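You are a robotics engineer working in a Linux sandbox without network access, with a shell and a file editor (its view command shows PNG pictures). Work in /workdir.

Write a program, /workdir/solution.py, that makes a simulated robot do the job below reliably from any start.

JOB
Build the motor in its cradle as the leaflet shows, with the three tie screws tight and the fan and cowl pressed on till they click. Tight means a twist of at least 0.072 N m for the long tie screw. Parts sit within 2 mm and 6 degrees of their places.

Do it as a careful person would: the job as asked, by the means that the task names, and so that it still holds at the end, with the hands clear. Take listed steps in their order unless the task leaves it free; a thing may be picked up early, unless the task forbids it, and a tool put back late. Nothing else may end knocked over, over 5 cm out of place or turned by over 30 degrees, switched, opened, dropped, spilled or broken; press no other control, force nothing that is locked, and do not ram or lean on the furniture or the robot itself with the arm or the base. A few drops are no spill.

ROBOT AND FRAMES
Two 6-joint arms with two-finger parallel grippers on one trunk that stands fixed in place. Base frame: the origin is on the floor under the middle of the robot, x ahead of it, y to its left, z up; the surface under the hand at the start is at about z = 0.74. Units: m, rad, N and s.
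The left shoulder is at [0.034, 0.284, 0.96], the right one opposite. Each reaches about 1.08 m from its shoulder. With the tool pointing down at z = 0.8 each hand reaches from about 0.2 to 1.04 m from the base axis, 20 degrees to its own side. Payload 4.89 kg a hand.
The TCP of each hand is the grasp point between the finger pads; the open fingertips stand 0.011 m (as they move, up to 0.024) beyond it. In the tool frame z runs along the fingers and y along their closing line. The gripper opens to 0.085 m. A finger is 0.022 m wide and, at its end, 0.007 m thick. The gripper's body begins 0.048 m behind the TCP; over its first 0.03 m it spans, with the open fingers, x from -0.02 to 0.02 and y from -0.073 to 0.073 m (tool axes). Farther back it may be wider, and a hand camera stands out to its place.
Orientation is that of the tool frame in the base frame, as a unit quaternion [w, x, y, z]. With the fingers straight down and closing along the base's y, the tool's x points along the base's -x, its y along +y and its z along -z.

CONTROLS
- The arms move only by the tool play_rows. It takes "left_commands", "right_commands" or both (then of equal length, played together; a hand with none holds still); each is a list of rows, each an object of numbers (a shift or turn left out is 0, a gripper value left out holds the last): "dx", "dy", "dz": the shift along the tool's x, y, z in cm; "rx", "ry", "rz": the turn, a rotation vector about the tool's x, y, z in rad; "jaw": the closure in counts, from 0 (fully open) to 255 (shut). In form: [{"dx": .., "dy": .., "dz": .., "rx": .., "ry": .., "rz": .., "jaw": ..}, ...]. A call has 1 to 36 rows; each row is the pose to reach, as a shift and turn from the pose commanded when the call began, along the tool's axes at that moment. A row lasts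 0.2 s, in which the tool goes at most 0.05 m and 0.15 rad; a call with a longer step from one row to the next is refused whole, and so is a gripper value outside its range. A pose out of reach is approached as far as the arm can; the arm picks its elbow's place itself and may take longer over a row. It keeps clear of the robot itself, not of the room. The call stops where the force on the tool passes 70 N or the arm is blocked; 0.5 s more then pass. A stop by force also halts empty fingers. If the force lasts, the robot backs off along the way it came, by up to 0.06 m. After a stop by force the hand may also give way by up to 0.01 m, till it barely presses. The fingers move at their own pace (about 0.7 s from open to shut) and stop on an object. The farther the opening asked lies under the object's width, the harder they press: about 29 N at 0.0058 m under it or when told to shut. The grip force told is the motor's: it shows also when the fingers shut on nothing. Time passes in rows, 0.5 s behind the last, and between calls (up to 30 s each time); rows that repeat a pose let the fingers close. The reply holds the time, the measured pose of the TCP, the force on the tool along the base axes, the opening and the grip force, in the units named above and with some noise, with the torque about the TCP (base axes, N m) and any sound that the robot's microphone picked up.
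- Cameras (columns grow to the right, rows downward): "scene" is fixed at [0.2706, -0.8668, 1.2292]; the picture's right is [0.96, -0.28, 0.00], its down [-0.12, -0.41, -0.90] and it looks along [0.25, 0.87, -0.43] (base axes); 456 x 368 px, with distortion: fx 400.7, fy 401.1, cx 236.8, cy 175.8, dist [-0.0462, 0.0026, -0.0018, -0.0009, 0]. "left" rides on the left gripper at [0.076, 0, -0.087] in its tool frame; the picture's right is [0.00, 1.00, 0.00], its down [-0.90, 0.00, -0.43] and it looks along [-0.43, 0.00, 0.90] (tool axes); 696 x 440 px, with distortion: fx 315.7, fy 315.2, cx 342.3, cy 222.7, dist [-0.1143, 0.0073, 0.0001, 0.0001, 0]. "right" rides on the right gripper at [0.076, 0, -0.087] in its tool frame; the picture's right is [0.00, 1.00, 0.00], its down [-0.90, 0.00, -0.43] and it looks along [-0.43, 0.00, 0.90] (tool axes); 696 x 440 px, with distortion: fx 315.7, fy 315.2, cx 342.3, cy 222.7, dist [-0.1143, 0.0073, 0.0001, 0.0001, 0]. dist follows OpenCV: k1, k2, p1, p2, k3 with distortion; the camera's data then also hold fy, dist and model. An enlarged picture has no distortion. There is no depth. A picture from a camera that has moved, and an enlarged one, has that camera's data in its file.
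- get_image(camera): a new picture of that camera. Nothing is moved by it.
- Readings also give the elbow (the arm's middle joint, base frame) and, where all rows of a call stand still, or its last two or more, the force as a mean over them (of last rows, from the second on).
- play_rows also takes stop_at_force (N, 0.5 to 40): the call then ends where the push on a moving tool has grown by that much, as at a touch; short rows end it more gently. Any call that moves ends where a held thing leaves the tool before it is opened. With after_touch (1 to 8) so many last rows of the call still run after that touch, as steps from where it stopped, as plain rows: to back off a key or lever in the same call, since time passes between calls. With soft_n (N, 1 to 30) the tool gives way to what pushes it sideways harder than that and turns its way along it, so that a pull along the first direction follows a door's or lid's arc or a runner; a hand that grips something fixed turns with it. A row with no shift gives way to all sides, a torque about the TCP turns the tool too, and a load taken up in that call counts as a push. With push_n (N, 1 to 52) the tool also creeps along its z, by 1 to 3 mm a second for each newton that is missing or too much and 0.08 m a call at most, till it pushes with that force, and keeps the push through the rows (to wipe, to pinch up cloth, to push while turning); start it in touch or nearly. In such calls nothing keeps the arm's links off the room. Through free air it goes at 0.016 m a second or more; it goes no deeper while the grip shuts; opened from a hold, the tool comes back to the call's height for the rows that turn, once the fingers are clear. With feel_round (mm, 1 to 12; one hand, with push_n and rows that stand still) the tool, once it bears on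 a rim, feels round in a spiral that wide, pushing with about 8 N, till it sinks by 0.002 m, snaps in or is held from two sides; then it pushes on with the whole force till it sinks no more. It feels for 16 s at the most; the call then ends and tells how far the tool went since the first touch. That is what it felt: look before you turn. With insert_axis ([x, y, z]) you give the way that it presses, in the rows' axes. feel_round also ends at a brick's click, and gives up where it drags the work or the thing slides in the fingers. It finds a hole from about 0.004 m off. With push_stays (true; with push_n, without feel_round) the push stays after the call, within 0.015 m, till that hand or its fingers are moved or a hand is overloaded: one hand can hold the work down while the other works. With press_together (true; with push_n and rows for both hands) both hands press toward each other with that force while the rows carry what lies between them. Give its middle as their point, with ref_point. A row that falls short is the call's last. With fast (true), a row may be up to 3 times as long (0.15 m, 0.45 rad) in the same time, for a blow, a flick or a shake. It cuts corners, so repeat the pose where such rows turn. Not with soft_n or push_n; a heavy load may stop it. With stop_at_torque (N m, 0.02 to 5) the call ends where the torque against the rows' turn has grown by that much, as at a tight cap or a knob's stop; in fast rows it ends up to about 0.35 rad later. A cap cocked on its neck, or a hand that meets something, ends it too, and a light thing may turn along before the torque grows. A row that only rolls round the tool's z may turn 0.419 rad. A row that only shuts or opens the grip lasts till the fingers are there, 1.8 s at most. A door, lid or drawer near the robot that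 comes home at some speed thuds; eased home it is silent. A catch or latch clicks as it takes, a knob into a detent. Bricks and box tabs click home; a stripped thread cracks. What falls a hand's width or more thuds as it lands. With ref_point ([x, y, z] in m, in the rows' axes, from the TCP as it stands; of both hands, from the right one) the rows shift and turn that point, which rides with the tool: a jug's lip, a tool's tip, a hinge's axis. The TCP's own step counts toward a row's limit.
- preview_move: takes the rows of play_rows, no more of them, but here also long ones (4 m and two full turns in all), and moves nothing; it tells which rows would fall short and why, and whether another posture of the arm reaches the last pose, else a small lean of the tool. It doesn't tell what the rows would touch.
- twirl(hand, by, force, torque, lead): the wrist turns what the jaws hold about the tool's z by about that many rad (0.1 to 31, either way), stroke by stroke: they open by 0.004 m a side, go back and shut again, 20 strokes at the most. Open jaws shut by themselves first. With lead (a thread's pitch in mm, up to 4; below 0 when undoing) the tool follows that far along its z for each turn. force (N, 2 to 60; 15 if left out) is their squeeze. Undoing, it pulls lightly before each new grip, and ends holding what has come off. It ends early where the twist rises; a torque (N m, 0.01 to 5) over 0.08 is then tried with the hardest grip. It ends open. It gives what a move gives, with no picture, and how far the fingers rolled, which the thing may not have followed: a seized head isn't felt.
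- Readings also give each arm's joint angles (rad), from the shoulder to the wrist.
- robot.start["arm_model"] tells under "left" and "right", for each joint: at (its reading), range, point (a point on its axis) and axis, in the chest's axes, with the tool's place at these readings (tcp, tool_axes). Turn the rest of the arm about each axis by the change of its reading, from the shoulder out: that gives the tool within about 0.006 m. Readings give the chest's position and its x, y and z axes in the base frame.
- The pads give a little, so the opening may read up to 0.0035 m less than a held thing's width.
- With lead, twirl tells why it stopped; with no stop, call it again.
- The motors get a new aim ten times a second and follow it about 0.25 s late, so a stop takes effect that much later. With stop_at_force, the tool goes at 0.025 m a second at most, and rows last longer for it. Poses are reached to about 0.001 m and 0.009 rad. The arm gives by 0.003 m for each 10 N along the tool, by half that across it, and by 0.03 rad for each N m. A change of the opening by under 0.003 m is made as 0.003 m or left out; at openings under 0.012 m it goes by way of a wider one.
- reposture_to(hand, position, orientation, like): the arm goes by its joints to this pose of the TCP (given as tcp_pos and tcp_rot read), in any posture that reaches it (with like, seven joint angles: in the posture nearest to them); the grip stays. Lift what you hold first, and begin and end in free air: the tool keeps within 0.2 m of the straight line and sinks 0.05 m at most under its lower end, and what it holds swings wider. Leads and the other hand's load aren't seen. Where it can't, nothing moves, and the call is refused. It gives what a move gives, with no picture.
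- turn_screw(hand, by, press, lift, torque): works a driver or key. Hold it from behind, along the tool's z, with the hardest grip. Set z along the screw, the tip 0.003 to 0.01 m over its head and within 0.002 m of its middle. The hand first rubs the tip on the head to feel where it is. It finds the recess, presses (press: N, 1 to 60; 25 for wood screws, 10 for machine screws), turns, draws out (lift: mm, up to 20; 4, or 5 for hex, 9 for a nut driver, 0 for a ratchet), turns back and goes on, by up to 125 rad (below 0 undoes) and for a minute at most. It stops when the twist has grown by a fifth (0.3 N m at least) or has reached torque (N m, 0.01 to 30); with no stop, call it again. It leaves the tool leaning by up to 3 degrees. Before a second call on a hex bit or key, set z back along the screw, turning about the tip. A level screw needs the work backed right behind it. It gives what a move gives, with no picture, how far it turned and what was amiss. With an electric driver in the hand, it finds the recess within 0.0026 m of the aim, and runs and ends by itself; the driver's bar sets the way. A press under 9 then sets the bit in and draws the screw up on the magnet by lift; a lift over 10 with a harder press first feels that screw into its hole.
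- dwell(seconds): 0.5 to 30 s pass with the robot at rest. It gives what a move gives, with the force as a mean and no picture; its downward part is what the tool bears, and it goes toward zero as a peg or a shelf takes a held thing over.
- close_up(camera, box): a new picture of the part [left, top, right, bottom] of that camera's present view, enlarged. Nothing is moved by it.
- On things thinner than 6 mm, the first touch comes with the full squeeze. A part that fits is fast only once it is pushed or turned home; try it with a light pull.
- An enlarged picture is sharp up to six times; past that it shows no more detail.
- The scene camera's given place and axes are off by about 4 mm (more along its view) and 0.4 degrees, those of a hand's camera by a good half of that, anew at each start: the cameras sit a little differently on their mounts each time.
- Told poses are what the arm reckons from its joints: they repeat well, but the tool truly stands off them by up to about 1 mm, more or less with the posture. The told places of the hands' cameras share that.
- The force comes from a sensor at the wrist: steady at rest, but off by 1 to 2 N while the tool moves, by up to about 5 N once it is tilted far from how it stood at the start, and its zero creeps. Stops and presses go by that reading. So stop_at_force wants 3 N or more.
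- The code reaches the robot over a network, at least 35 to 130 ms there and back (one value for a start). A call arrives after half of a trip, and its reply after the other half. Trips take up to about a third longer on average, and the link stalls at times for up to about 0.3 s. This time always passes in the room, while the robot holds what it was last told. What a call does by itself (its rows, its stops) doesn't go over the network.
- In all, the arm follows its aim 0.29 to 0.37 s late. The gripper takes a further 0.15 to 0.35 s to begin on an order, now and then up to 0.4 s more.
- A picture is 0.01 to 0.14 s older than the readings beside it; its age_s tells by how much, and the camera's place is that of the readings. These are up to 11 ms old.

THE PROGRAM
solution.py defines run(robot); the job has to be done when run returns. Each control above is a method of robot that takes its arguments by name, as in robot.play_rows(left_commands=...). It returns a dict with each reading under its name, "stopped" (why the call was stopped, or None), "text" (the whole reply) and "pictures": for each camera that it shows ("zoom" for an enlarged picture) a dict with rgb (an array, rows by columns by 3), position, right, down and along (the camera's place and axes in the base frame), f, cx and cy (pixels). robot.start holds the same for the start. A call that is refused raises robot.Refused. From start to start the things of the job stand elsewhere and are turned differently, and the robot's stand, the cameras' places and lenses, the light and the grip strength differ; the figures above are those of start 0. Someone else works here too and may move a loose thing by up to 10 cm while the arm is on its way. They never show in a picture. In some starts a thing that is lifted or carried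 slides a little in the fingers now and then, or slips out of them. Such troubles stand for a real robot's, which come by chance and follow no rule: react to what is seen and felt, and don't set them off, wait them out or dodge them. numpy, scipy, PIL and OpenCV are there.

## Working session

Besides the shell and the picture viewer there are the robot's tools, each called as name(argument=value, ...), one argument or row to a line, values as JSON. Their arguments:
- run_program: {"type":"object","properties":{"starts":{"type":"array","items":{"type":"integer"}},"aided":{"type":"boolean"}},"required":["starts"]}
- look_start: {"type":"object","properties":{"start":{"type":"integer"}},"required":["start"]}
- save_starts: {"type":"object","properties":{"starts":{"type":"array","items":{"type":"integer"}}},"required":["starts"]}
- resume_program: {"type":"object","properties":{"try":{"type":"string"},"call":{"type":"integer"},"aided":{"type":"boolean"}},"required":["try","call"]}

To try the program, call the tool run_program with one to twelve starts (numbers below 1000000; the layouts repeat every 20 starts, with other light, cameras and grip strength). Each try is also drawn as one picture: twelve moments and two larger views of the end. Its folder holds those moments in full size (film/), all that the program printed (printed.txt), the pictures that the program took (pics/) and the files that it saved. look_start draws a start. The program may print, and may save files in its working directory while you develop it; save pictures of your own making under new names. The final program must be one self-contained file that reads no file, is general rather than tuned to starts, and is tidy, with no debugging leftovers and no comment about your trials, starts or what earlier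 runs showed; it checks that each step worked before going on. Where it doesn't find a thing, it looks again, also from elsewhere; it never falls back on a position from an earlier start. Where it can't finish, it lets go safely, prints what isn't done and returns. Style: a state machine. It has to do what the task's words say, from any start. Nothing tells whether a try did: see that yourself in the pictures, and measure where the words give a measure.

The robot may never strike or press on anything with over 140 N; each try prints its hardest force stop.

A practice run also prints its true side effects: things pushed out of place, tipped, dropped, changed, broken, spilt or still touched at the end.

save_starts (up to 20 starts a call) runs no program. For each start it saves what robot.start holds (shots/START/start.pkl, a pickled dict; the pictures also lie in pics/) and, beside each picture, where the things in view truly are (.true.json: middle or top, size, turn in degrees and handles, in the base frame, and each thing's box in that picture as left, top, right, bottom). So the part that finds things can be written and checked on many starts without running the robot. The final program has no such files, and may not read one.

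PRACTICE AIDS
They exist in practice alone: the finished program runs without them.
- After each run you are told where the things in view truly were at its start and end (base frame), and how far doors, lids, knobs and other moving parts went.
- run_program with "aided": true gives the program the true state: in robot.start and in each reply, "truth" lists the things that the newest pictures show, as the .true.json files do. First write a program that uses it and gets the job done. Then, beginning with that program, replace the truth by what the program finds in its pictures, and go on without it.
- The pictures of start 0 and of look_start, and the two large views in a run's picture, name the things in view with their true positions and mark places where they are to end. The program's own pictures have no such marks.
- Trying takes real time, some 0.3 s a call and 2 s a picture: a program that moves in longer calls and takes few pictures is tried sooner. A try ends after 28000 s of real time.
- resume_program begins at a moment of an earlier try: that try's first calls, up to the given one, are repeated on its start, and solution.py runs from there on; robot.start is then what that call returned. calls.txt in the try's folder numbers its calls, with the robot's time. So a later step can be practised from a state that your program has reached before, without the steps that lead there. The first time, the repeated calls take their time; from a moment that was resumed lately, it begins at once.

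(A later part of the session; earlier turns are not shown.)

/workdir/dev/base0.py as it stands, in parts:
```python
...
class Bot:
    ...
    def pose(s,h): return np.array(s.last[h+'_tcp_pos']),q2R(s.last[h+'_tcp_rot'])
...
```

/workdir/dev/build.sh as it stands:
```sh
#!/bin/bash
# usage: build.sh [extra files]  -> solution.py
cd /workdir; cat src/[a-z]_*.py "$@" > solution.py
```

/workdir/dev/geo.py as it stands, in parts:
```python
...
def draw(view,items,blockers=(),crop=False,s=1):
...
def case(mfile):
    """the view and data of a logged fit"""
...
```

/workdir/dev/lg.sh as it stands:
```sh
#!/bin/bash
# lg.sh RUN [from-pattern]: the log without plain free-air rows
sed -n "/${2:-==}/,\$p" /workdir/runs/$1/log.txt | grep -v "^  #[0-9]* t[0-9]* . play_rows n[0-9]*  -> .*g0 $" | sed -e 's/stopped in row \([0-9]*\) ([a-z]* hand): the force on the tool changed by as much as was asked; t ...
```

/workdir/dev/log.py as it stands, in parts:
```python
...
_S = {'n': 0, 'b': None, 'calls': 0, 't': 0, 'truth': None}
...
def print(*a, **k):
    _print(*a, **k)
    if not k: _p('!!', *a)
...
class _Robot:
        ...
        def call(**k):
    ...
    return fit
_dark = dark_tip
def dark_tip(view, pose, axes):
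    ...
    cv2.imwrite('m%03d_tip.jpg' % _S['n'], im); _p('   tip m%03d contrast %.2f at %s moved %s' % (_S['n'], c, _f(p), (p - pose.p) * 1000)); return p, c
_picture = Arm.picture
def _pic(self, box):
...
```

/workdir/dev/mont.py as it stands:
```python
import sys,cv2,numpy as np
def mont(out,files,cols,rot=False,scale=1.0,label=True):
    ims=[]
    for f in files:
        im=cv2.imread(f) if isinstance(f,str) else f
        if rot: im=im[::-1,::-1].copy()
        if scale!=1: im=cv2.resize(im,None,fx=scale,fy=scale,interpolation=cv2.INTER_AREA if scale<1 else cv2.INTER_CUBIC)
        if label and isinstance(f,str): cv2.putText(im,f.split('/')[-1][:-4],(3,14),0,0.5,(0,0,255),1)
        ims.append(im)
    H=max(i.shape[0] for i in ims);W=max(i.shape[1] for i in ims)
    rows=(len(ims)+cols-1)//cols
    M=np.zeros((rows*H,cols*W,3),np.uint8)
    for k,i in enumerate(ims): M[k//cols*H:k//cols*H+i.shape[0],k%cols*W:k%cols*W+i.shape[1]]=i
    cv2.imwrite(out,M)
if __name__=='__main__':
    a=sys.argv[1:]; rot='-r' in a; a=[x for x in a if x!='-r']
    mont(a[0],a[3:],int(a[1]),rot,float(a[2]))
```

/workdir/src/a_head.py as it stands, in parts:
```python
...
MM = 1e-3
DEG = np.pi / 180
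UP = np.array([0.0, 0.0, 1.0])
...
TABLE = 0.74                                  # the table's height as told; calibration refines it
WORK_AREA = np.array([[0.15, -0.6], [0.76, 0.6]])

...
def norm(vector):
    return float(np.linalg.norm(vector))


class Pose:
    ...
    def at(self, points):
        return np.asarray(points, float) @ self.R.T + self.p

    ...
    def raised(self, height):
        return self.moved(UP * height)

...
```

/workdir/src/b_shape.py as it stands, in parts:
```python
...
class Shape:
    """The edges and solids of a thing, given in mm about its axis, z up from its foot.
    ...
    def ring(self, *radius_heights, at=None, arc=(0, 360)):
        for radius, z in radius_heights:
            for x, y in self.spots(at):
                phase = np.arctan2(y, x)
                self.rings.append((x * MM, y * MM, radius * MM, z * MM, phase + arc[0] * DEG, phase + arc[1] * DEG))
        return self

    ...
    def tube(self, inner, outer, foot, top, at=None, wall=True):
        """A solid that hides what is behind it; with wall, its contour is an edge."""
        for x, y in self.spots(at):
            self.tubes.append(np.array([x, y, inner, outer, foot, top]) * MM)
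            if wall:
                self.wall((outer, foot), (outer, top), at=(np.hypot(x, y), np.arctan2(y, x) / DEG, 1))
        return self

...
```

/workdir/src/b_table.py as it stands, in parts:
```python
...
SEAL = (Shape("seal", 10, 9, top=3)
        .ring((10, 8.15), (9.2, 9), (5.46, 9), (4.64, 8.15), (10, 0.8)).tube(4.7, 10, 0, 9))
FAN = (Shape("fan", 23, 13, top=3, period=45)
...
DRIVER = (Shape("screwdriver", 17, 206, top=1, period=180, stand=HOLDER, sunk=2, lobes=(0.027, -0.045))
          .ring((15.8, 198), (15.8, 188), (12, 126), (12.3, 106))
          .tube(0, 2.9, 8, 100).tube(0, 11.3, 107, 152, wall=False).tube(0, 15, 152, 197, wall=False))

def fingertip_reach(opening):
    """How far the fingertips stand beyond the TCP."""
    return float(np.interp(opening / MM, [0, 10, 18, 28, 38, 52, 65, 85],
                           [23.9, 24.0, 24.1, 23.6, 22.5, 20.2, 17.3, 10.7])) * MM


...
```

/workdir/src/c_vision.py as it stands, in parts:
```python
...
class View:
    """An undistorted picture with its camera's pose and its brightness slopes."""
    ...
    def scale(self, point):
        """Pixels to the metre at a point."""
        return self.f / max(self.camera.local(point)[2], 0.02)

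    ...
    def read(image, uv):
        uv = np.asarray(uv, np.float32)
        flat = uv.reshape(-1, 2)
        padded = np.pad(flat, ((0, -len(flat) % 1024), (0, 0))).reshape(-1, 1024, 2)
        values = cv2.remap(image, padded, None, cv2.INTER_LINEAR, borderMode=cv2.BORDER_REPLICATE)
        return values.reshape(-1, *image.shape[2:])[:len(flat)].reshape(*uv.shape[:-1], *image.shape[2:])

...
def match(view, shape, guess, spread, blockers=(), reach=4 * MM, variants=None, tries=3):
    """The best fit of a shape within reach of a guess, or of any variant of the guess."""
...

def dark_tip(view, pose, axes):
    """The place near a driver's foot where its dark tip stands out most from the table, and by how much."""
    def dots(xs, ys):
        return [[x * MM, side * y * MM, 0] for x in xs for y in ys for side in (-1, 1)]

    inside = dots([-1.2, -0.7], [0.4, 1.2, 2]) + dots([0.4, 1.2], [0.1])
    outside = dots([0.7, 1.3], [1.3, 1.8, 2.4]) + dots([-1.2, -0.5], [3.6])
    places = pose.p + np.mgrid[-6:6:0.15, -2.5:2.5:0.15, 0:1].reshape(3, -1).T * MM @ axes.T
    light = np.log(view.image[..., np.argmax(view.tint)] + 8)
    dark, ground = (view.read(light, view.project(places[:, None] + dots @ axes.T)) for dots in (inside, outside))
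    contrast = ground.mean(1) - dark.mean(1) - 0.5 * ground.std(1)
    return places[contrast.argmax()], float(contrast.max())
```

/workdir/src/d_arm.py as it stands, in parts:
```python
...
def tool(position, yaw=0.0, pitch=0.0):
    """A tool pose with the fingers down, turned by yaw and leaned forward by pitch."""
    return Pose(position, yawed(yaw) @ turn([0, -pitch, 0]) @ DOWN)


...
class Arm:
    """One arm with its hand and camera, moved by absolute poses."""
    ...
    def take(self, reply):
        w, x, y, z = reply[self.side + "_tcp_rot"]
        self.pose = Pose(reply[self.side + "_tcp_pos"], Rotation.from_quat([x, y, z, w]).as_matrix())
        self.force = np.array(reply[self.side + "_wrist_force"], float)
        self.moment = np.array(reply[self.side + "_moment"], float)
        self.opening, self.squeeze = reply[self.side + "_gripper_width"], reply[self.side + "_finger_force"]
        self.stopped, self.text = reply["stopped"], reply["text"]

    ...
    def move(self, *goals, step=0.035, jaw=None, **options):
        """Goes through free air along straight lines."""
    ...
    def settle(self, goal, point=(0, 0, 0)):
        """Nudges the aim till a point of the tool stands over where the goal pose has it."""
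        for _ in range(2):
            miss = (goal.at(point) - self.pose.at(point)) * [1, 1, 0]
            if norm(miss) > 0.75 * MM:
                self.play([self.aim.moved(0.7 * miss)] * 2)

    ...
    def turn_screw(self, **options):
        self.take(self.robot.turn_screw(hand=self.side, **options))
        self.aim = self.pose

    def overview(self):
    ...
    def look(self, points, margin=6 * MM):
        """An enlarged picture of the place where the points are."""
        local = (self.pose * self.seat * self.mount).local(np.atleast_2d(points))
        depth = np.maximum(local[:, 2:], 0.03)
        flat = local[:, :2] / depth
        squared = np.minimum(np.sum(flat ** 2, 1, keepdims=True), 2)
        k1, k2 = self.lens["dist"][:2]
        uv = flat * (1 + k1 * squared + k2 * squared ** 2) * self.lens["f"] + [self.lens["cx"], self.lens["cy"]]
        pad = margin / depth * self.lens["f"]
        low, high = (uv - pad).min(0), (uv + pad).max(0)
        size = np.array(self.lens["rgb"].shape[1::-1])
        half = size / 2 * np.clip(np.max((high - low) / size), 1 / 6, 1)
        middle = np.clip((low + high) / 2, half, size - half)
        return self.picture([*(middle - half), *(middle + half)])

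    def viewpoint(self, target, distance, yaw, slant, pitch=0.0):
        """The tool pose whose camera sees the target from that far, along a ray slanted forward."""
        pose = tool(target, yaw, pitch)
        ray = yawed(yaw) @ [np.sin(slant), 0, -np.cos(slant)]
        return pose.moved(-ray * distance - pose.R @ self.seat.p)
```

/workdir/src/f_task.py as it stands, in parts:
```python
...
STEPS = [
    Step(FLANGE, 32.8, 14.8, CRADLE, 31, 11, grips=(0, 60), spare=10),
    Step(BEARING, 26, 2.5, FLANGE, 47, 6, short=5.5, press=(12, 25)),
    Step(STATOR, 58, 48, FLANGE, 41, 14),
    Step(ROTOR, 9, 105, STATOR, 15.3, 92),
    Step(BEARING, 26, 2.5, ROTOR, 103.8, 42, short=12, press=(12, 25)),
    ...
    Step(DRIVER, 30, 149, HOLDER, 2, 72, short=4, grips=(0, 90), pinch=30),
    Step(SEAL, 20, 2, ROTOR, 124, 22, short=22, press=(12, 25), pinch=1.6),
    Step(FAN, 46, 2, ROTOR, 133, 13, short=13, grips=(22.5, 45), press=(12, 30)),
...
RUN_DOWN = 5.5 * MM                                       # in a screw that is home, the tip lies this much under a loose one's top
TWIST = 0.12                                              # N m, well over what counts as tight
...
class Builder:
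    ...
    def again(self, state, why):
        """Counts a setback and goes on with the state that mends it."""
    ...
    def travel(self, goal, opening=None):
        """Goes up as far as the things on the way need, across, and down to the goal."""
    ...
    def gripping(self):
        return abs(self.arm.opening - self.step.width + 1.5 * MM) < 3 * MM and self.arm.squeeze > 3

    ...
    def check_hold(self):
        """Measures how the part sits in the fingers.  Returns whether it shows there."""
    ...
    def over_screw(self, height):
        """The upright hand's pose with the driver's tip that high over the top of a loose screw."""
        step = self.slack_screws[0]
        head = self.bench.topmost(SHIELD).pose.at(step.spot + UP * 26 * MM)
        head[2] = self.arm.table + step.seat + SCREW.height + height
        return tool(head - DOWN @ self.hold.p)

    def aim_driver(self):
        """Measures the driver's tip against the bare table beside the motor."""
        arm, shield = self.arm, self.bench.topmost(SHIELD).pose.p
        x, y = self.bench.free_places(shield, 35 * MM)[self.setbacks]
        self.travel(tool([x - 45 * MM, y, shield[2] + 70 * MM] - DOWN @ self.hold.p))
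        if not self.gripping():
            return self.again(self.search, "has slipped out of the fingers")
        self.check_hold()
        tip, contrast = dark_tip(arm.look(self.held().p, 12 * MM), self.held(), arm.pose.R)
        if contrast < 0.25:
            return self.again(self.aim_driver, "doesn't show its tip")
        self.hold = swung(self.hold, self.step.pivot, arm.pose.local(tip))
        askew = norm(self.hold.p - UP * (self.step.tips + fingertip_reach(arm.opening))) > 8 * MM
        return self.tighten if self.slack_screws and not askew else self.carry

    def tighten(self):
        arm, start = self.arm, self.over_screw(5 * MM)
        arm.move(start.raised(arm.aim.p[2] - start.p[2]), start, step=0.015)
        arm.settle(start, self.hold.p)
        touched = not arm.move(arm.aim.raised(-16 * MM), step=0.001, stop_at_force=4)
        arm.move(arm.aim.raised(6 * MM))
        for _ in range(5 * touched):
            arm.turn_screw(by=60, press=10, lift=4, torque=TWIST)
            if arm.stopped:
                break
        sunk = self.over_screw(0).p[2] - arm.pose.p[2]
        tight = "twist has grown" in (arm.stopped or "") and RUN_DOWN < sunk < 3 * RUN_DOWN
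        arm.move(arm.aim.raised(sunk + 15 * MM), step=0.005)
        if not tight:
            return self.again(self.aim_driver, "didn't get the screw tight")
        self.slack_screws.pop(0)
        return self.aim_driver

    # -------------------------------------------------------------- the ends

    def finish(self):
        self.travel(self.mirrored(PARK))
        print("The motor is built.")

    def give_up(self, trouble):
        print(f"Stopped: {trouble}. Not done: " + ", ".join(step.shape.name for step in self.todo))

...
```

```bash
cd /workdir && python3 - <<'E'
import re
def sub(f,a,b):
    s=open(f).read(); assert s.count(a)==1,(f,a,s.count(a)); open(f,'w').write(s.replace(a,b))
sub('src/b_table.py','''.ring((15.8, 198), (15.8, 188), (12, 126), (12.3, 106))
          .tube(0, 2.9, 8, 100).tube(0, 11.3, 107, 152, wall=False).tube(0, 15, 152, 197, wall=False))''','''.ring((15.8, 200), (15.8, 190), (12, 128), (12.3, 108))
          .tube(0, 2.9, 8, 100).tube(0, 11.3, 109, 152, wall=False).tube(0, 15, 152, 199, wall=False))''')
s=open('src/c_vision.py').read(); s=s[:s.index('def dark_tip')].rstrip()+'\n\n'; open('src/c_vision.py','w').write(s)
s=open('dev/log.py').read(); a=s.index('_dark = dark_tip'); b=s.index('_picture = Arm.picture'); open('dev/log.py','w').write(s[:a]+s[b:])
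sub('src/d_arm.py','''        self.take(self.robot.turn_screw(hand=self.side, **options))
        self.aim = self.pose
''','''        """Works the driver for one call.  Returns how far it turned."""
        reply = self.robot.turn_screw(hand=self.side, **options)
        self.take(reply)
        self.aim = self.pose
        return abs(reply["turned"])
''')
s=open('src/f_task.py').read(); a=s.index('    def aim_driver'); b=s.index('    # -------------------------------------------------------------- the ends')
s=s[:a]+'''    def aim_driver(self):
        """Holds the driver over the next screw and measures its tip; one that sits askew goes back to be taken anew."""
        arm, step = self.arm, self.step
        if not self.slack_screws:
            return self.carry
        self.travel(self.over_screw(22 * MM))
        if not self.gripping():
            return self.again(self.search, "has slipped out of the fingers")
        if not self.check_hold():
            return self.again(self.carry, "doesn't show in the fingers")
        askew = norm(self.hold.p - UP * (step.tips + fingertip_reach(arm.opening))) > 8 * MM
        return self.again(self.carry, "sits askew in the fingers") if askew else self.tighten

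    def tighten(self):
        """Turns a screw till the twist rises.  A screw counts as tight once it takes the twist without turning."""
        arm, start = self.arm, self.over_screw(5 * MM)
        arm.move(start.raised(arm.aim.p[2] - start.p[2]), start, step=0.015)
        arm.settle(start, self.hold.p)
        arm.move(arm.aim.raised(-20 * MM), step=0.001, stop_at_force=4)
        touched = arm.stopped and self.over_screw(0).p[2] - arm.pose.p[2] < 11 * MM
        arm.move(arm.aim.raised(6 * MM))
        turned = 0
        for _ in range(5 if touched else 0):
            turned += arm.turn_screw(by=60, press=10, lift=4, torque=TWIST)
            if arm.stopped:
                break
        sunk = self.over_screw(0).p[2] - arm.pose.p[2]
        twisted = "twist has grown" in (arm.stopped or "")
        arm.move(arm.aim.raised(sunk + 15 * MM), step=0.005)
        screw = self.slack_screws.pop(0)
        if turned > 1.5:
            self.slack_screws = [other for other in self.screws if other is not screw] + [screw]
        elif not (twisted and RUN_DOWN < sunk < 3 * RUN_DOWN):
            self.slack_screws.append(screw)
        return self.aim_driver if twisted else self.again(self.aim_driver, "didn't get the screw tight")

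'''+s[b:]
open('src/f_task.py','w').write(s)
E
cat > dev/cfg.py <<'E'
RESUME = '/workdir/runs/018_start0/s228_choose.pkl'
def HOOK(b):
    b.todo=STEPS[10:]; b.slack_screws=[]; b.setbacks=0; b.lean=0.
    L=b.arms['left']; c=np.array([0.45,0.035,0.875])
    L.move(tool([0.45,0.42,1.1],-90*DEG)); L.move(L.viewpoint(c,0.25,-90*DEG,85*DEG,45*DEG))
    def shot(tag):
        head=np.array([0.455,0.025,0.875]); v=L.look([head-UP*0.03,head+UP*0.035])
        im=np.uint8(v.image[::-1,::-1,::-1]).copy()
        cv2.putText(im,'%d %s %.1f'%(_S['calls']-1,tag,b.arm.pose.p[2]*1000-740),(3,14),0,.5,(0,0,255),1); cv2.imwrite('side%03d.png'%_S['calls'],im)
    def after(name):
        f=getattr(Builder,name)
        def g(self,*a,**k):
            r=f(self,*a,**k); shot(name); return r
        g.__name__=name; setattr(Builder,name,g)
    for n in ('carry','lower','press','check'): after(n)
def STOP(b, name): return b.setbacks>1
E
dev/build.sh dev/log.py dev/cfg.py
```

```text
(no output)
```

resume_program(
  try="018_start0",
  call=228,
  aided=true,
)

```text
start 0: the program ran to its end; ended at 431 s after 16 calls; force stops 0; side effects: mo seal is still touched; picture: runs/029_start0/film.png
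truly, at the start (base frame, m): round motor flange middle [0.356, 0.097, 0.752], turned -95.0 degrees; small sealed bearing middle [0.336, 0.321, 0.744], turned -122.0 degrees; small sealed bearing middle [0.413, 0.394, 0.744], turned -104.0 degrees; finned motor stator middle [0.567, 0.148, 0.773], turned -80.0 degrees; motor rotor middle [0.495, 0.315, 0.81], turned -90.0 degrees; motor end shield middle [0.358, -0.033, 0.759], turned -105.0 degrees; rubber shaft seal middle [0.423, -0.266, 0.744], turned -88.0 degrees; long tie screw middle [0.525, -0.127, 0.776], turned -90.0 degrees; long tie screw middle [0.525, -0.165, 0.776], turned -90.0 degrees; long tie screw middle [0.525, -0.203, 0.776], turned -90.0 degrees; cooling fan middle [0.38, -0.164, 0.746], turned -120.0 degrees; fan cowl middle [0.363, -0.362, 0.76], turned -114.0 degrees; cross screwdriver middle [0.518, -0.295, 0.845], turned 102.0 degrees; masking tape middle [0.805, -0.335, 0.752], turned -84.0 degrees; marker pen middle [0.805, -0.505, 0.749], turned -25.0 degrees; leaflet middle [0.784, 0.003, 0.873], turned -85.0 degrees
truly, at the end (base frame, m): round motor flange middle [0.455, 0.025, 0.783], turned -90.0 degrees; finned motor stator middle [0.455, 0.025, 0.814], turned -80.0 degrees; motor rotor middle [0.455, 0.025, 0.82], turned -90.0 degrees; motor end shield middle [0.461, 0.025, 0.846], turned -90.0 degrees; rubber shaft seal middle [0.455, 0.025, 0.899], turned -87.0 degrees; long tie screw middle [0.493, 0.025, 0.828], turned -45.0 degrees; long tie screw middle [0.436, 0.058, 0.828], turned -105.0 degrees; long tie screw middle [0.436, -0.008, 0.828], turned -29.0 degrees; cooling fan middle [0.38, -0.164, 0.746], turned -120.0 degrees; fan cowl middle [0.363, -0.362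, 0.76], turned -114.0 degrees; leaflet middle [0.784, 0.003, 0.873], turned -85.0 degrees; cross screwdriver middle [0.518, -0.295, 0.845], turned 102.0 degrees
Stopped: the seal doesn't show in the fingers. Not done: seal, fan, cowl
calls 244 t 430.5 todo ['seal', 'fan', 'cowl']
```

```bash
cd /workdir; dev/lg.sh 029_start0 == 330 | head -120; python3 dev/mont.py v/a.png 3 0.75 runs/029_start0/m0*.jpg
```

```text
== choose seal  (call 230, t 413)
  preview every row is in reach
== locate seal  (call 231, t 413)
   fit m001 seal score 0.84 at (423.8 -266.3 0.8) yaw -0.0 tilt (0.1 -0.0) moved [-0.28  3.41 -0.02] dyaw -0.0 measure
   fit m002 seal score 0.68 at (424.1 -266.2 0.8) yaw -0.0 tilt (0.1 -0.0) moved [ 0.27  0.14 -0.02] dyaw -0.0 measure
== grip seal  (call 235, t 418)
  #237 t422 r n6 sf6 -> (424.3 -266.0 26.9) h-0.0 lean(0.0 0.1) F[-0.2, -0.2, -0.1] w34.0 g0 
  #238 t423 r n1  -> (424.3 -266.1 26.9) h-0.0 lean(0.0 0.1) F[-0.3, -0.3, 0.1] w19.6 g4 
  #239 t424 r n3  -> (424.5 -266.1 36.8) h-0.0 lean(0.0 0.1) F[-0.6, -0.3, -0.3] w19.6 g4 
    hold [ 0.19 -0.   26.09] (-0.1 0.1)
== carry seal  (call 239, t 424)
   fit m003 seal score 0.27 at (425.3 -265.3 10.8) yaw -0.0 tilt (-0.6 -0.0) moved [0.97 0.77 0.05] dyaw -0.0 check_hold
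  #241 t428 r n16  -> (506.4 25.6 197.7) h-0.0 lean(0.0 0.1) F[-0.6, -0.5, 0.0] w19.6 g3 
   fit m004 rotor score 0.72 at (455.8 24.6 16.4) yaw 0.2 tilt (0.0 -0.0) moved [-0.24 -0.6   0.02] dyaw 0.0 measure
  #243 t430 r n5  -> (455.7 24.6 180.1) h-0.0 lean(0.0 0.1) F[-0.7, -0.1, 0.3] w19.6 g3 
   fit m005 seal score 0.27 at (456.8 25.5 154.1) yaw -0.0 tilt (-0.5 -0.0) moved [1.32 0.81 0.07] dyaw -0.0 check_hold
== give_up seal  (call 244, t 430)
!! Stopped: the seal doesn't show in the fingers. Not done: seal, fan, cowl
    hold [ 0.19 -0.   26.09] (-0.1 0.1)
!! calls 244 t 430.5 todo ['seal', 'fan', 'cowl']
```

View /workdir/v/a.png

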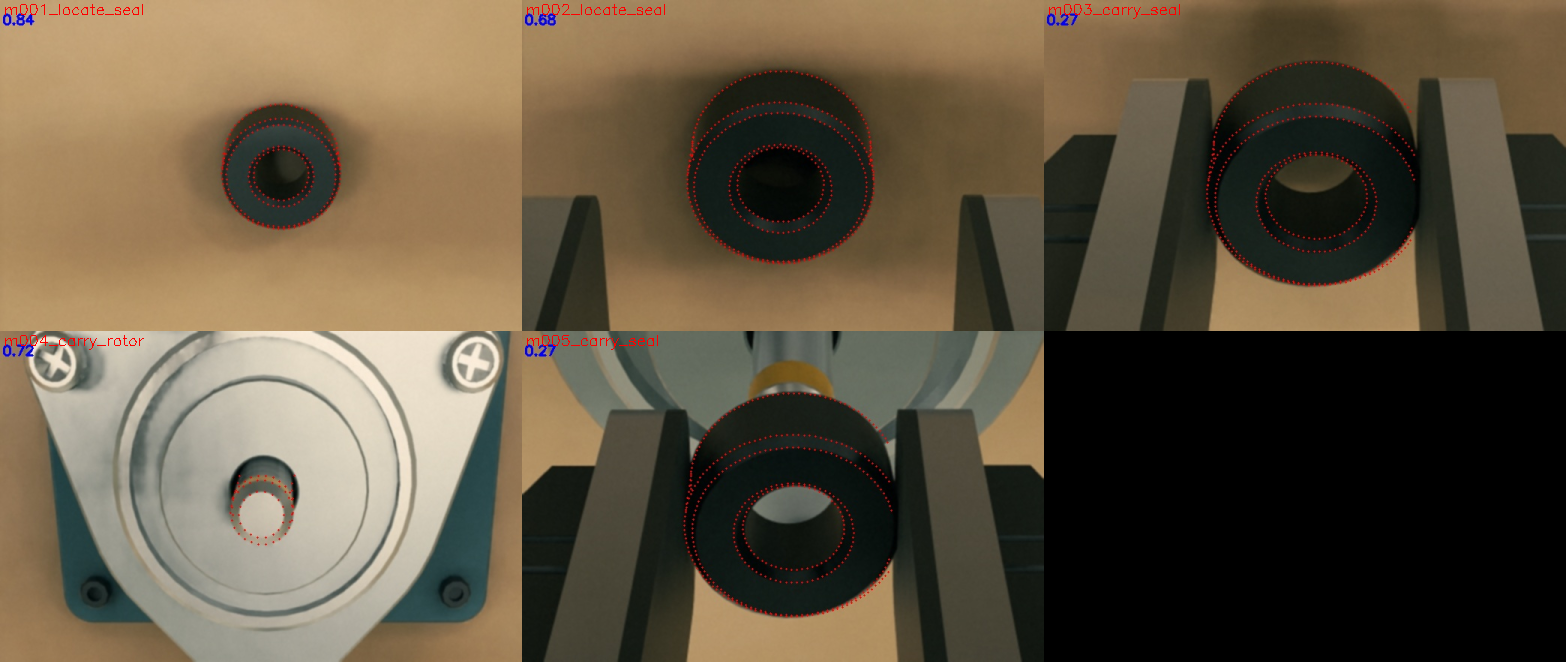

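```bash
cd /workdir/dev && cat > t10.py <<'E'
from geo import *
C=[case(f) for f in sorted(glob.glob('/workdir/runs/029*/m*seal.pkl'))]
def test(*rings):
    S=Shape("seal",10,9,top=3).ring(*rings).tube(4.7,10,0,9)
    out=[];ims=[]
    for v,m in C:
        f=match(v,S,m['guess'],m['spread'],m['blockers']); out.append((round(f.score,2),((f.pose.p-m['guess'].p)*1000).round(2).tolist())); ims.append(draw(v,[(S,f.pose)]))
    print(rings,out); return ims
test((10, 8.15), (9.2, 9), (5.46, 9), (4.64, 8.15), (10, 0.8))
test((10, 8.15), (9.2, 9), (5.46, 9), (4.64, 8.15), (10, 0.8),(4.64,0.85))
test((10, 8.15), (5.46, 9), (4.64, 8.15), (10, 0.8),(4.64,0.85))
ims=test((10, 8.15), (5.46, 9), (10, 0.8),(4.64,0.85))
test((10, 8.15), (10, 0.8),(4.64,0.85))
print([v.grain for v,m in C])
E
python3 t10.py
```

```text
((10, 8.15), (9.2, 9), (5.46, 9), (4.64, 8.15), (10, 0.8)) [(0.82, [-0.29, 3.41, -0.02]), (0.66, [0.27, 0.14, -0.02]), (0.27, [0.97, 0.77, 0.05]), (0.27, [1.32, 0.81, 0.07])]
((10, 8.15), (9.2, 9), (5.46, 9), (4.64, 8.15), (10, 0.8), (4.64, 0.85)) [(0.8, [-0.29, 3.41, -0.02]), (0.64, [0.26, 0.14, -0.02]), (0.26, [0.96, 0.77, 0.05]), (0.26, [1.32, 0.81, 0.06])]
((10, 8.15), (5.46, 9), (4.64, 8.15), (10, 0.8), (4.64, 0.85)) [(0.83, [-0.3, 3.41, 0.01]), (0.7, [0.25, 0.14, -0.01]), (0.32, [0.75, 0.68, 0.06]), (0.29, [1.16, 0.77, 0.12])]
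((10, 8.15), (5.46, 9), (10, 0.8), (4.64, 0.85)) [(0.83, [-0.31, 3.41, 0.0]), (0.71, [0.24, 0.14, -0.01]), (0.3, [1.07, 0.39, -0.02]), (0.28, [1.21, 0.72, 0.06])]
((10, 8.15), (10, 0.8), (4.64, 0.85)) [(0.81, [-0.31, 3.41, 0.01]), (0.74, [0.23, 0.14, -0.01]), (0.34, [1.0, 0.42, 0.0]), (0.34, [1.3, 0.59, -0.03])]
[0.4023103773593903, 0.45473456382751465, 0.46112557351589206, 0.4841859221458435]
```

```bash
cd /workdir/dev && cat > t11.py <<'E'
from geo import *
C=[case(f) for f in sorted(glob.glob('/workdir/runs/029*/m00[35]*seal.pkl'))]
S=Shape("seal",10,9,top=3).ring((10, 8.15), (9.2, 9), (5.46, 9), (4.64, 8.15), (10, 0.8),(4.64,0.85)).tube(4.7,10,0,9)
ims=[]
for v,m in C:
    f=match(v,S,m['guess'],m['spread'],m['blockers']); v.image=255*(v.image/255)**0.45*1.4; ims.append(draw(v,[(S,f.pose)],crop=True,s=2))
mont('/workdir/v/a.png',ims,2)
E
python3 t11.py
```

```text
(no output)
```

View /workdir/v/a.png

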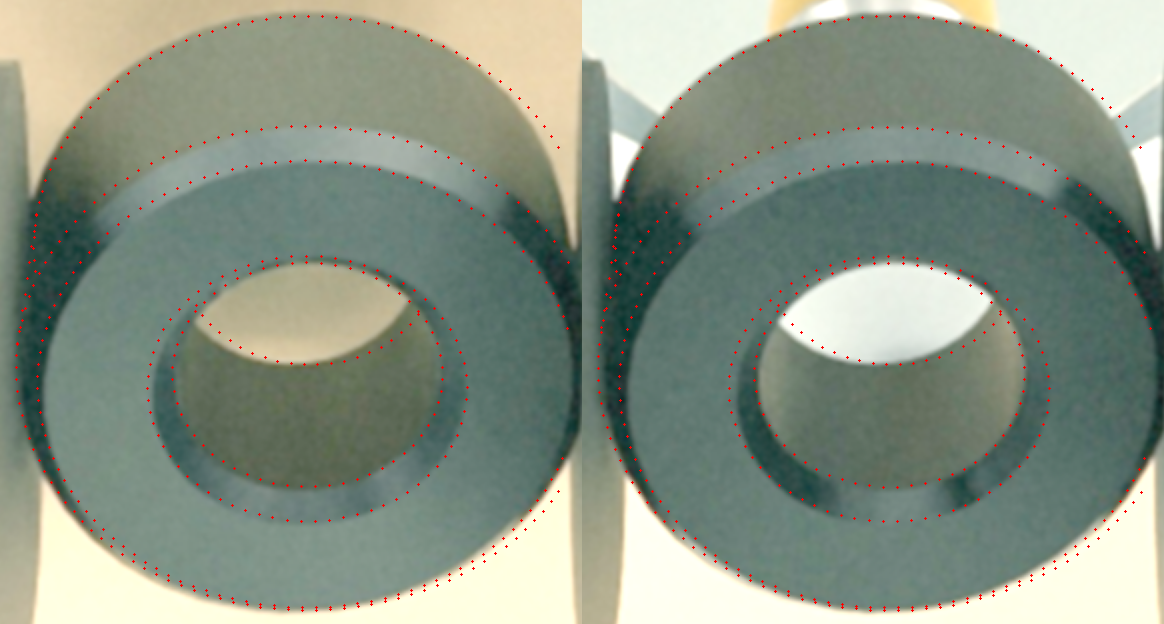

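```bash
cd /workdir/dev && cat > t12.py <<'E'
from geo import *
def shrink(f,limit):
    v,m=case(f); sc=v.scale(m['guess'].at(m['shape'].middle)); k=min(1,limit/sc)
    if k<1:
        pic=dict(m['pic']) if 'pic' in m else None
        if pic is None: return None
        rgb=cv2.imdecode(pic['rgb'],1); 
        rgb=cv2.resize(rgb,None,fx=k,fy=k,interpolation=cv2.INTER_LINEAR); pic.update(rgb=rgb,f=pic['f']*k,cx=(pic['cx']+.5)*k-.5,cy=(pic['cy']+.5)*k-.5)
        w=View(pic,None,m['tint']); w.camera=v.camera; w.blockers=v.blockers; v=w
    return v,m,sc
for f in sorted(glob.glob('/workdir/runs/029*/m*.pkl')):
    out=[]
    for lim in (1e9,10000,8000,6000):
        v,m,sc=shrink(f,lim); fit=match(v,m['shape'],m['guess'],m['spread'],m['blockers']); out.append((round(fit.score,2),((fit.pose.p-m['guess'].p)*1000).round(2).tolist()))
    print(os.path.basename(f),int(sc),out)
E
python3 t12.py
```

```text
m001_locate_seal.pkl 7774 [(0.82, [-0.29, 3.41, -0.02]), (0.82, [-0.29, 3.41, -0.02]), (0.82, [-0.29, 3.41, -0.02]), (0.82, [-0.29, 3.41, -0.02])]
m002_locate_seal.pkl 12165 [(0.66, [0.27, 0.14, -0.02]), (0.63, [0.26, 0.14, -0.01]), (0.63, [0.26, 0.14, -0.02]), (0.62, [0.26, 0.15, -0.03])]
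m003_carry_seal.pkl 14215 [(0.27, [0.97, 0.77, 0.05]), (0.36, [0.99, 0.76, 0.09]), (0.42, [1.02, 0.73, 0.1]), (0.49, [0.91, 0.72, 0.23])]
m004_carry_rotor.pkl 6570 [(0.72, [-0.25, -0.59, 0.02]), (0.72, [-0.25, -0.59, 0.02]), (0.72, [-0.25, -0.59, 0.02]), (0.72, [-0.27, -0.61, 0.02])]
m005_carry_seal.pkl 14249 [(0.27, [1.32, 0.81, 0.07]), (0.36, [1.31, 0.83, 0.09]), (0.43, [1.3, 0.81, 0.15]), (0.5, [1.25, 0.78, 0.22])]
```

```bash
cd /workdir && cat > dev/sub.py <<'E'
def sub(f,a,b,n=1):
    f='/workdir/src/'+f if '/' not in f else f
    s=open(f).read(); assert s.count(a)==n,(f,a,s.count(a)); open(f,'w').write(s.replace(a,b))
def between(f,a,b,new):
    f='/workdir/src/'+f if '/' not in f else f
    s=open(f).read(); i=s.index(a); j=s.index(b,i); open(f,'w').write(s[:i]+new+s[j:])
E
cd dev; python3 - <<'E'
from sub import *
sub('d_arm.py','''        half = size / 2 * np.clip(np.max((high - low) / size), 1 / 6, 1)
''','''        half = size / 2 * np.clip(max(*(high - low) / size, self.lens["f"] / depth.mean() / FINEST), 1 / 6, 1)
''')
sub('a_head.py','''WORK_AREA =''','''FINEST = 7.5 / MM                             # pixels to the metre that a picture is enlarged to at most
WORK_AREA =''')
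sub('b_table.py','(4.64, 8.15), (10, 0.8)).tube','(4.64, 8.15), (10, 0.8), (4.64, 0.85)).tube')
sub('f_task.py','pinch=1.6','pinch=2.2')
sub('f_task.py','self.arm.squeeze > 3','self.arm.squeeze > 2')
E
cd ..; dev/build.sh dev/log.py dev/cfg.py
```

```text
(no output)
```

resume_program(
  try="018_start0",
  call=228,
  aided=true,
)

```text
start 0: the program ran to its end; ended at 551 s after 101 calls; force stops 0; side effects: none; picture: runs/030_start0/film.png
truly, at the start (base frame, m): round motor flange middle [0.356, 0.097, 0.752], turned -95.0 degrees; small sealed bearing middle [0.336, 0.321, 0.744], turned -122.0 degrees; small sealed bearing middle [0.413, 0.394, 0.744], turned -104.0 degrees; finned motor stator middle [0.567, 0.148, 0.773], turned -80.0 degrees; motor rotor middle [0.495, 0.315, 0.81], turned -90.0 degrees; motor end shield middle [0.358, -0.033, 0.759], turned -105.0 degrees; rubber shaft seal middle [0.423, -0.266, 0.744], turned -88.0 degrees; long tie screw middle [0.525, -0.127, 0.776], turned -90.0 degrees; long tie screw middle [0.525, -0.165, 0.776], turned -90.0 degrees; long tie screw middle [0.525, -0.203, 0.776], turned -90.0 degrees; cooling fan middle [0.38, -0.164, 0.746], turned -120.0 degrees; fan cowl middle [0.363, -0.362, 0.76], turned -114.0 degrees; cross screwdriver middle [0.518, -0.295, 0.845], turned 102.0 degrees; masking tape middle [0.805, -0.335, 0.752], turned -84.0 degrees; marker pen middle [0.805, -0.505, 0.749], turned -25.0 degrees; leaflet middle [0.784, 0.003, 0.873], turned -85.0 degrees
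truly, at the end (base frame, m): round motor flange middle [0.455, 0.025, 0.783], turned -90.0 degrees; finned motor stator middle [0.455, 0.025, 0.814], turned -81.0 degrees; motor rotor middle [0.455, 0.025, 0.82], turned -90.0 degrees; motor end shield middle [0.461, 0.025, 0.846], turned -90.0 degrees; rubber shaft seal middle [0.455, 0.025, 0.869], turned -91.0 degrees; long tie screw middle [0.493, 0.025, 0.828], turned -45.0 degrees; long tie screw middle [0.436, 0.058, 0.828], turned -105.0 degrees; long tie screw middle [0.436, -0.008, 0.828], turned -29.0 degrees; cooling fan middle [0.455, 0.025, 0.88], turned -90.0 degrees; fan cowl middle [0.455, 0.025, 0.873], turned -135.0 degrees; leaflet middle [0.784, 0.003, 0.873], turned -85.0 degrees; cross screwdriver middle [0.518, -0.295, 0.845], turned 102.0 degrees
the seal didn't come between the fingers; trying again
The motor is built.
calls 329 t 551.0 todo []
```

```bash
cd /workdir; dev/lg.sh 030_start0 == 330 | head -150; python3 dev/mont.py v/a.png 4 0.55 runs/030_start0/side*.png;  python3 dev/mont.py v/b.png 5 0.45 runs/030_start0/m0*.jpg
```

```text
== choose seal  (call 230, t 413)
  preview every row is in reach
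== locate seal  (call 231, t 413)
   fit m001 seal score 0.81 at (423.9 -266.3 0.8) yaw 0.0 tilt (0.1 -0.0) moved [-0.25  3.4  -0.  ] dyaw 0.0 measure
   fit m002 seal score 0.63 at (424.1 -266.2 0.8) yaw 0.0 tilt (0.1 -0.0) moved [ 0.23  0.18 -0.04] dyaw -0.0 measure
== grip seal  (call 235, t 418)
  #237 t422 r n6 sf6 -> (424.0 -266.4 26.4) h-0.0 lean(0.0 0.1) F[-0.2, -0.5, -0.3] w34.0 g0 
  #238 t424 r n1  -> (424.0 -266.4 26.3) h-0.0 lean(0.0 0.1) F[-0.1, 0.0, -0.3] w18.9 g0 stopped in row 1 (right hand): the held thing left the tool; the commanded pose is now the measured one
!! the seal didn't come between the fingers; trying again
== choose seal  (call 240, t 427)
  preview every row is in reach
== locate seal  (call 241, t 427)
   fit m003 seal score 0.82 at (424.0 -266.0 0.9) yaw 0.0 tilt (0.1 -0.0) moved [-0.14  0.11  0.  ] dyaw 0.0 measure
   fit m004 seal score 0.65 at (424.2 -265.8 0.8) yaw 0.0 tilt (0.2 -0.0) moved [ 0.29  0.28 -0.  ] dyaw 0.0 measure
== grip seal  (call 245, t 430)
  #247 t434 r n6 sf6 -> (424.3 -266.0 27.0) h-0.0 lean(0.0 0.1) F[-0.7, -0.4, 0.2] w34.0 g0 
  #248 t435 r n1  -> (424.3 -266.0 26.9) h-0.0 lean(0.0 0.1) F[-0.7, -0.5, 0.3] w18.9 g6 
  #249 t436 r n3  -> (424.4 -266.0 36.7) h-0.0 lean(0.0 0.1) F[-0.2, 0.1, -0.1] w18.9 g6 
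    hold [ 0.05 -0.   26.05] (-0.2 0.1)
== carry seal  (call 249, t 436)
   fit m005 seal score 0.50 at (425.2 -265.4 10.8) yaw 0.0 tilt (-0.2 -0.0) moved [0.88 0.55 0.13] dyaw -0.0 check_hold
  #251 t441 r n16  -> (504.8 25.2 197.0) h-0.0 lean(0.0 0.1) F[-0.6, 0.0, 0.0] w18.9 g5 
   fit m006 rotor score 0.74 at (456.0 24.9 16.4) yaw 0.2 tilt (0.0 -0.0) moved [-0.05 -0.26  0.03] dyaw 0.0 measure
  #253 t443 r n5  -> (455.3 24.8 180.1) h0.0 lean(-0.3 -0.1) F[-0.5, -0.7, 0.2] w18.9 g5 
   fit m007 seal score 0.50 at (455.5 25.2 153.9) yaw -0.0 tilt (1.2 0.2) moved [-0.49 -0.14 -0.29] dyaw -0.0 check_hold
    hold [-0.34  0.42 26.21] (-0.8 0.1)
== insert seal  (call 255, t 443)
  #256 t444 r n2  -> (455.1 24.4 176.3) h0.0 lean(0.7 0.1) F[-0.6, -0.2, 0.4] w18.9 g5 
  #257 t446 r n24 sf4 -> (455.3 24.5 169.8) h0.0 lean(0.7 0.1) F[-0.5, 0.0, 0.3] w18.9 g6 STOP7
  #258 t447 r dwell n0 {'seconds': 0.5} -> (455.4 24.6 169.8) h0.0 lean(0.7 0.1) F[-0.5, 0.0, 0.2] w18.9 g6 
== press seal  (call 260, t 449)
  #263 t459 r n36 sf25 -> (455.9 25.8 156.6) h-0.0 lean(0.3 -0.5) F[-4.7, -3.4, 23.6] w11.6 g1 
  #264 t460 r n3 sf25 -> (455.9 25.9 156.6) h-0.0 lean(0.3 -0.6) F[-5.5, -4.0, 28.0] w12.1 g2 
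  #265 t461 r dwell n0 {'seconds': 0.5} -> (455.9 25.9 156.6) h-0.0 lean(0.3 -0.6) F[-5.2, -4.0, 28.3] w12.1 g1 
== check seal  (call 266, t 461)
   fit m008 seal score 0.65 at (456.3 24.9 124.6) yaw -0.0 tilt (0.2 -0.0) moved [ 0.23 -0.14 -0.2 ] dyaw -0.0 measure
== choose fan  (call 270, t 464)
  preview every row is in reach
== locate fan  (call 271, t 464)
   fit m009 fan score 0.79 at (380.9 -163.6 0.8) yaw 15.3 tilt (-0.1 -0.0) moved [ 0.23  3.35 -0.05] dyaw -0.1 measure
   fit m010 fan score 0.65 at (381.0 -163.7 0.6) yaw 15.3 tilt (-0.0 -0.0) moved [ 0.08 -0.14 -0.18] dyaw 0.0 measure
== grip fan  (call 275, t 470)
  #277 t474 r n7 sf6 -> (380.7 -163.3 24.0) h-7.1 lean(0.0 0.0) F[-0.6, -0.2, 0.0] w60.0 g0 
  #278 t475 r n1  -> (380.7 -163.3 24.0) h-7.1 lean(-0.1 0.0) F[-0.6, -0.1, 0.1] w42.8 g22 
  #279 t476 r n3  -> (380.9 -163.3 33.4) h-7.1 lean(0.0 0.0) F[-0.6, -0.3, -0.5] w42.8 g22 
    hold [-0.41  0.   23.38] (0.1 -0.0)
== carry fan  (call 279, t 476)
   fit m011 fan score 0.56 at (381.0 -162.9 10.1) yaw 15.8 tilt (-0.1 -0.0) moved [-0.32  0.42  0.09] dyaw 0.5 check_hold
  #281 t480 r n14  -> (502.8 43.4 195.5) h22.0 lean(-0.2 0.1) F[0.0, -0.5, -0.3] w42.8 g22 
   fit m012 rotor score 0.74 at (456.1 24.6 16.4) yaw 0.2 tilt (0.0 -0.0) moved [ 0.1  -0.3   0.03] dyaw 0.0 measure
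  #283 t482 r n5  -> (456.3 23.7 178.3) h22.6 lean(-0.1 -0.2) F[-0.4, -0.2, -0.2] w42.8 g22 
   fit m013 fan score 0.54 at (456.3 24.3 155.0) yaw 45.6 tilt (0.1 0.2) moved [0.14 0.29 0.03] dyaw 0.1 check_hold
    hold [-0.28  0.59 23.26] (-0.1 -0.1)
== insert fan  (call 285, t 482)
  #286 t484 r n2  -> (456.3 23.8 173.4) h22.6 lean(-0.1 -0.2) F[-0.1, 0.1, 0.0] w42.8 g22 
  #287 t487 r n18 {'stop_at_force': 8.398000000000001} -> (456.3 24.4 159.1) h22.6 lean(-0.1 -0.2) F[-0.7, -0.5, 0.9] w42.8 g22 STOP15
  #288 t488 r dwell n0 {'seconds': 0.5} -> (456.4 24.4 159.1) h22.6 lean(-0.1 -0.2) F[-0.9, -0.5, 0.6] w42.8 g22 
== press fan  (call 290, t 490)
  #293 t498 r n29 sf30 -> (457.2 25.0 169.9) h22.1 lean(0.4 -0.0) F[-0.8, -0.4, -1.1] w21.3 g0 heard: snap | STOP23
  #294 t499 r dwell n0 {'seconds': 0.5} -> (457.3 25.2 170.9) h22.3 lean(0.4 0.1) F[-0.8, -0.3, 3.0] w11.6 g0 
== check fan  (call 295, t 499)
   fit m014 fan score 0.65 at (456.1 24.9 134.9) yaw 45.2 tilt (0.1 0.2) moved [-0.34 -0.07  1.05] dyaw -0.4 measure
== choose cowl  (call 299, t 502)
  preview every row is in reach
== locate cowl  (call 300, t 502)
   fit m015 cowl score 0.62 at (362.8 -361.6 0.6) yaw 21.5 tilt (0.1 0.0) moved [-0.06  3.76 -0.28] dyaw -0.3 measure
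   fit m016 cowl score 0.58 at (363.2 -361.8 0.5) yaw 21.3 tilt (0.2 0.0) moved [ 0.4  -0.17 -0.05] dyaw -0.1 measure
== grip cowl  (call 304, t 509)
  #306 t513 r n8 sf6 -> (363.3 -361.8 39.2) h-0.1 lean(-0.0 -0.1) F[-0.2, -0.4, -0.2] w72.8 g0 
  #307 t514 r n1  -> (363.2 -361.8 39.3) h-0.1 lean(-0.0 -0.1) F[0.0, -0.5, -0.2] w58.0 g23 
  #308 t515 r n3  -> (363.2 -361.8 48.7) h-0.1 lean(-0.0 -0.1) F[-0.4, -0.6, -0.3] w58.0 g24 
    hold [ 0.04  0.04 38.77] (-0.2 -0.1)
== carry cowl  (call 308, t 515)
   fit m017 cowl score 0.55 at (362.7 -361.1 10.1) yaw 21.4 tilt (0.2 -0.1) moved [-0.41  0.73  0.14] dyaw 0.1 check_hold
  #310 t520 r n19  -> (502.4 6.0 212.3) h-21.0 lean(0.0 0.0) F[-0.4, -0.4, 0.0] w58.0 g24 
   fit m018 end shield score 0.72 at (456.1 24.6 87.5) yaw 0.2 tilt (-0.0 0.0) moved [-0.23 -0.34  0.08] dyaw -0.3 measure
  #312 t522 r n5  -> (455.9 24.1 195.1) h-21.0 lean(0.0 0.0) F[-0.4, -0.3, 0.1] w58.0 g24 
   fit m019 cowl score 0.59 at (456.0 24.8 156.6) yaw 0.5 tilt (0.1 -0.2) moved [ 0.24 -0.16  0.13] dyaw -0.0 check_hold
    hold [ 0.17  0.7  38.5 ] (-0.2 -0.1)
== insert cowl  (call 314, t 522)
  #315 t524 r n2  -> (456.0 24.0 189.6) h-21.0 lean(0.1 -0.1) F[-0.7, -0.2, -0.1] w58.0 g23 
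  #316 t530 r n32 {'stop_at_force': 8.815999999999999} -> (456.3 24.2 153.4) h-21.0 lean(-0.0 -0.1) F[-0.2, -0.1, 0.9] w58.0 g23 STOP29
  #317 t531 r dwell n0 {'seconds': 0.5} -> (456.2 24.2 153.4) h-21.0 lean(-0.0 -0.1) F[-0.5, -0.4, 0.8] w58.0 g23 
== press cowl  (call 319, t 533)
  #321 t535 r n1  -> (456.6 25.0 183.9) h-21.0 lean(-0.0 -0.1) F[-0.5, -0.5, -0.3] w0.0 g22 
  #322 t540 r n32 sf30 -> (457.2 25.3 176.6) h-21.0 lean(-0.0 -0.1) F[0.0, -0.2, 2.0] w0.0 g19 heard: snap | STOP23
  #323 t542 r dwell n0 {'seconds': 0.5} -> (456.8 24.8 176.6) h-21.0 lean(-0.0 -0.1) F[-0.2, -0.1, 2.8] w0.0 g19 
== check cowl  (call 324, t 542)
  #325 t543 r n3  -> (456.2 24.6 221.3) h-21.0 lean(0.1 -0.0) F[-0.5, -0.6, -0.2] w0.0 g22 
   fit m020 cowl score 0.57 at (456.2 24.8 113.5) yaw 0.4 tilt (0.1 -0.1) moved [-0.08 -0.06 -0.36] dyaw -0.1 measure
== choose   (call 328, t 545)
== finish   (call 328, t 545)
!! The motor is built.
!! calls 329 t 551.0 todo []
```

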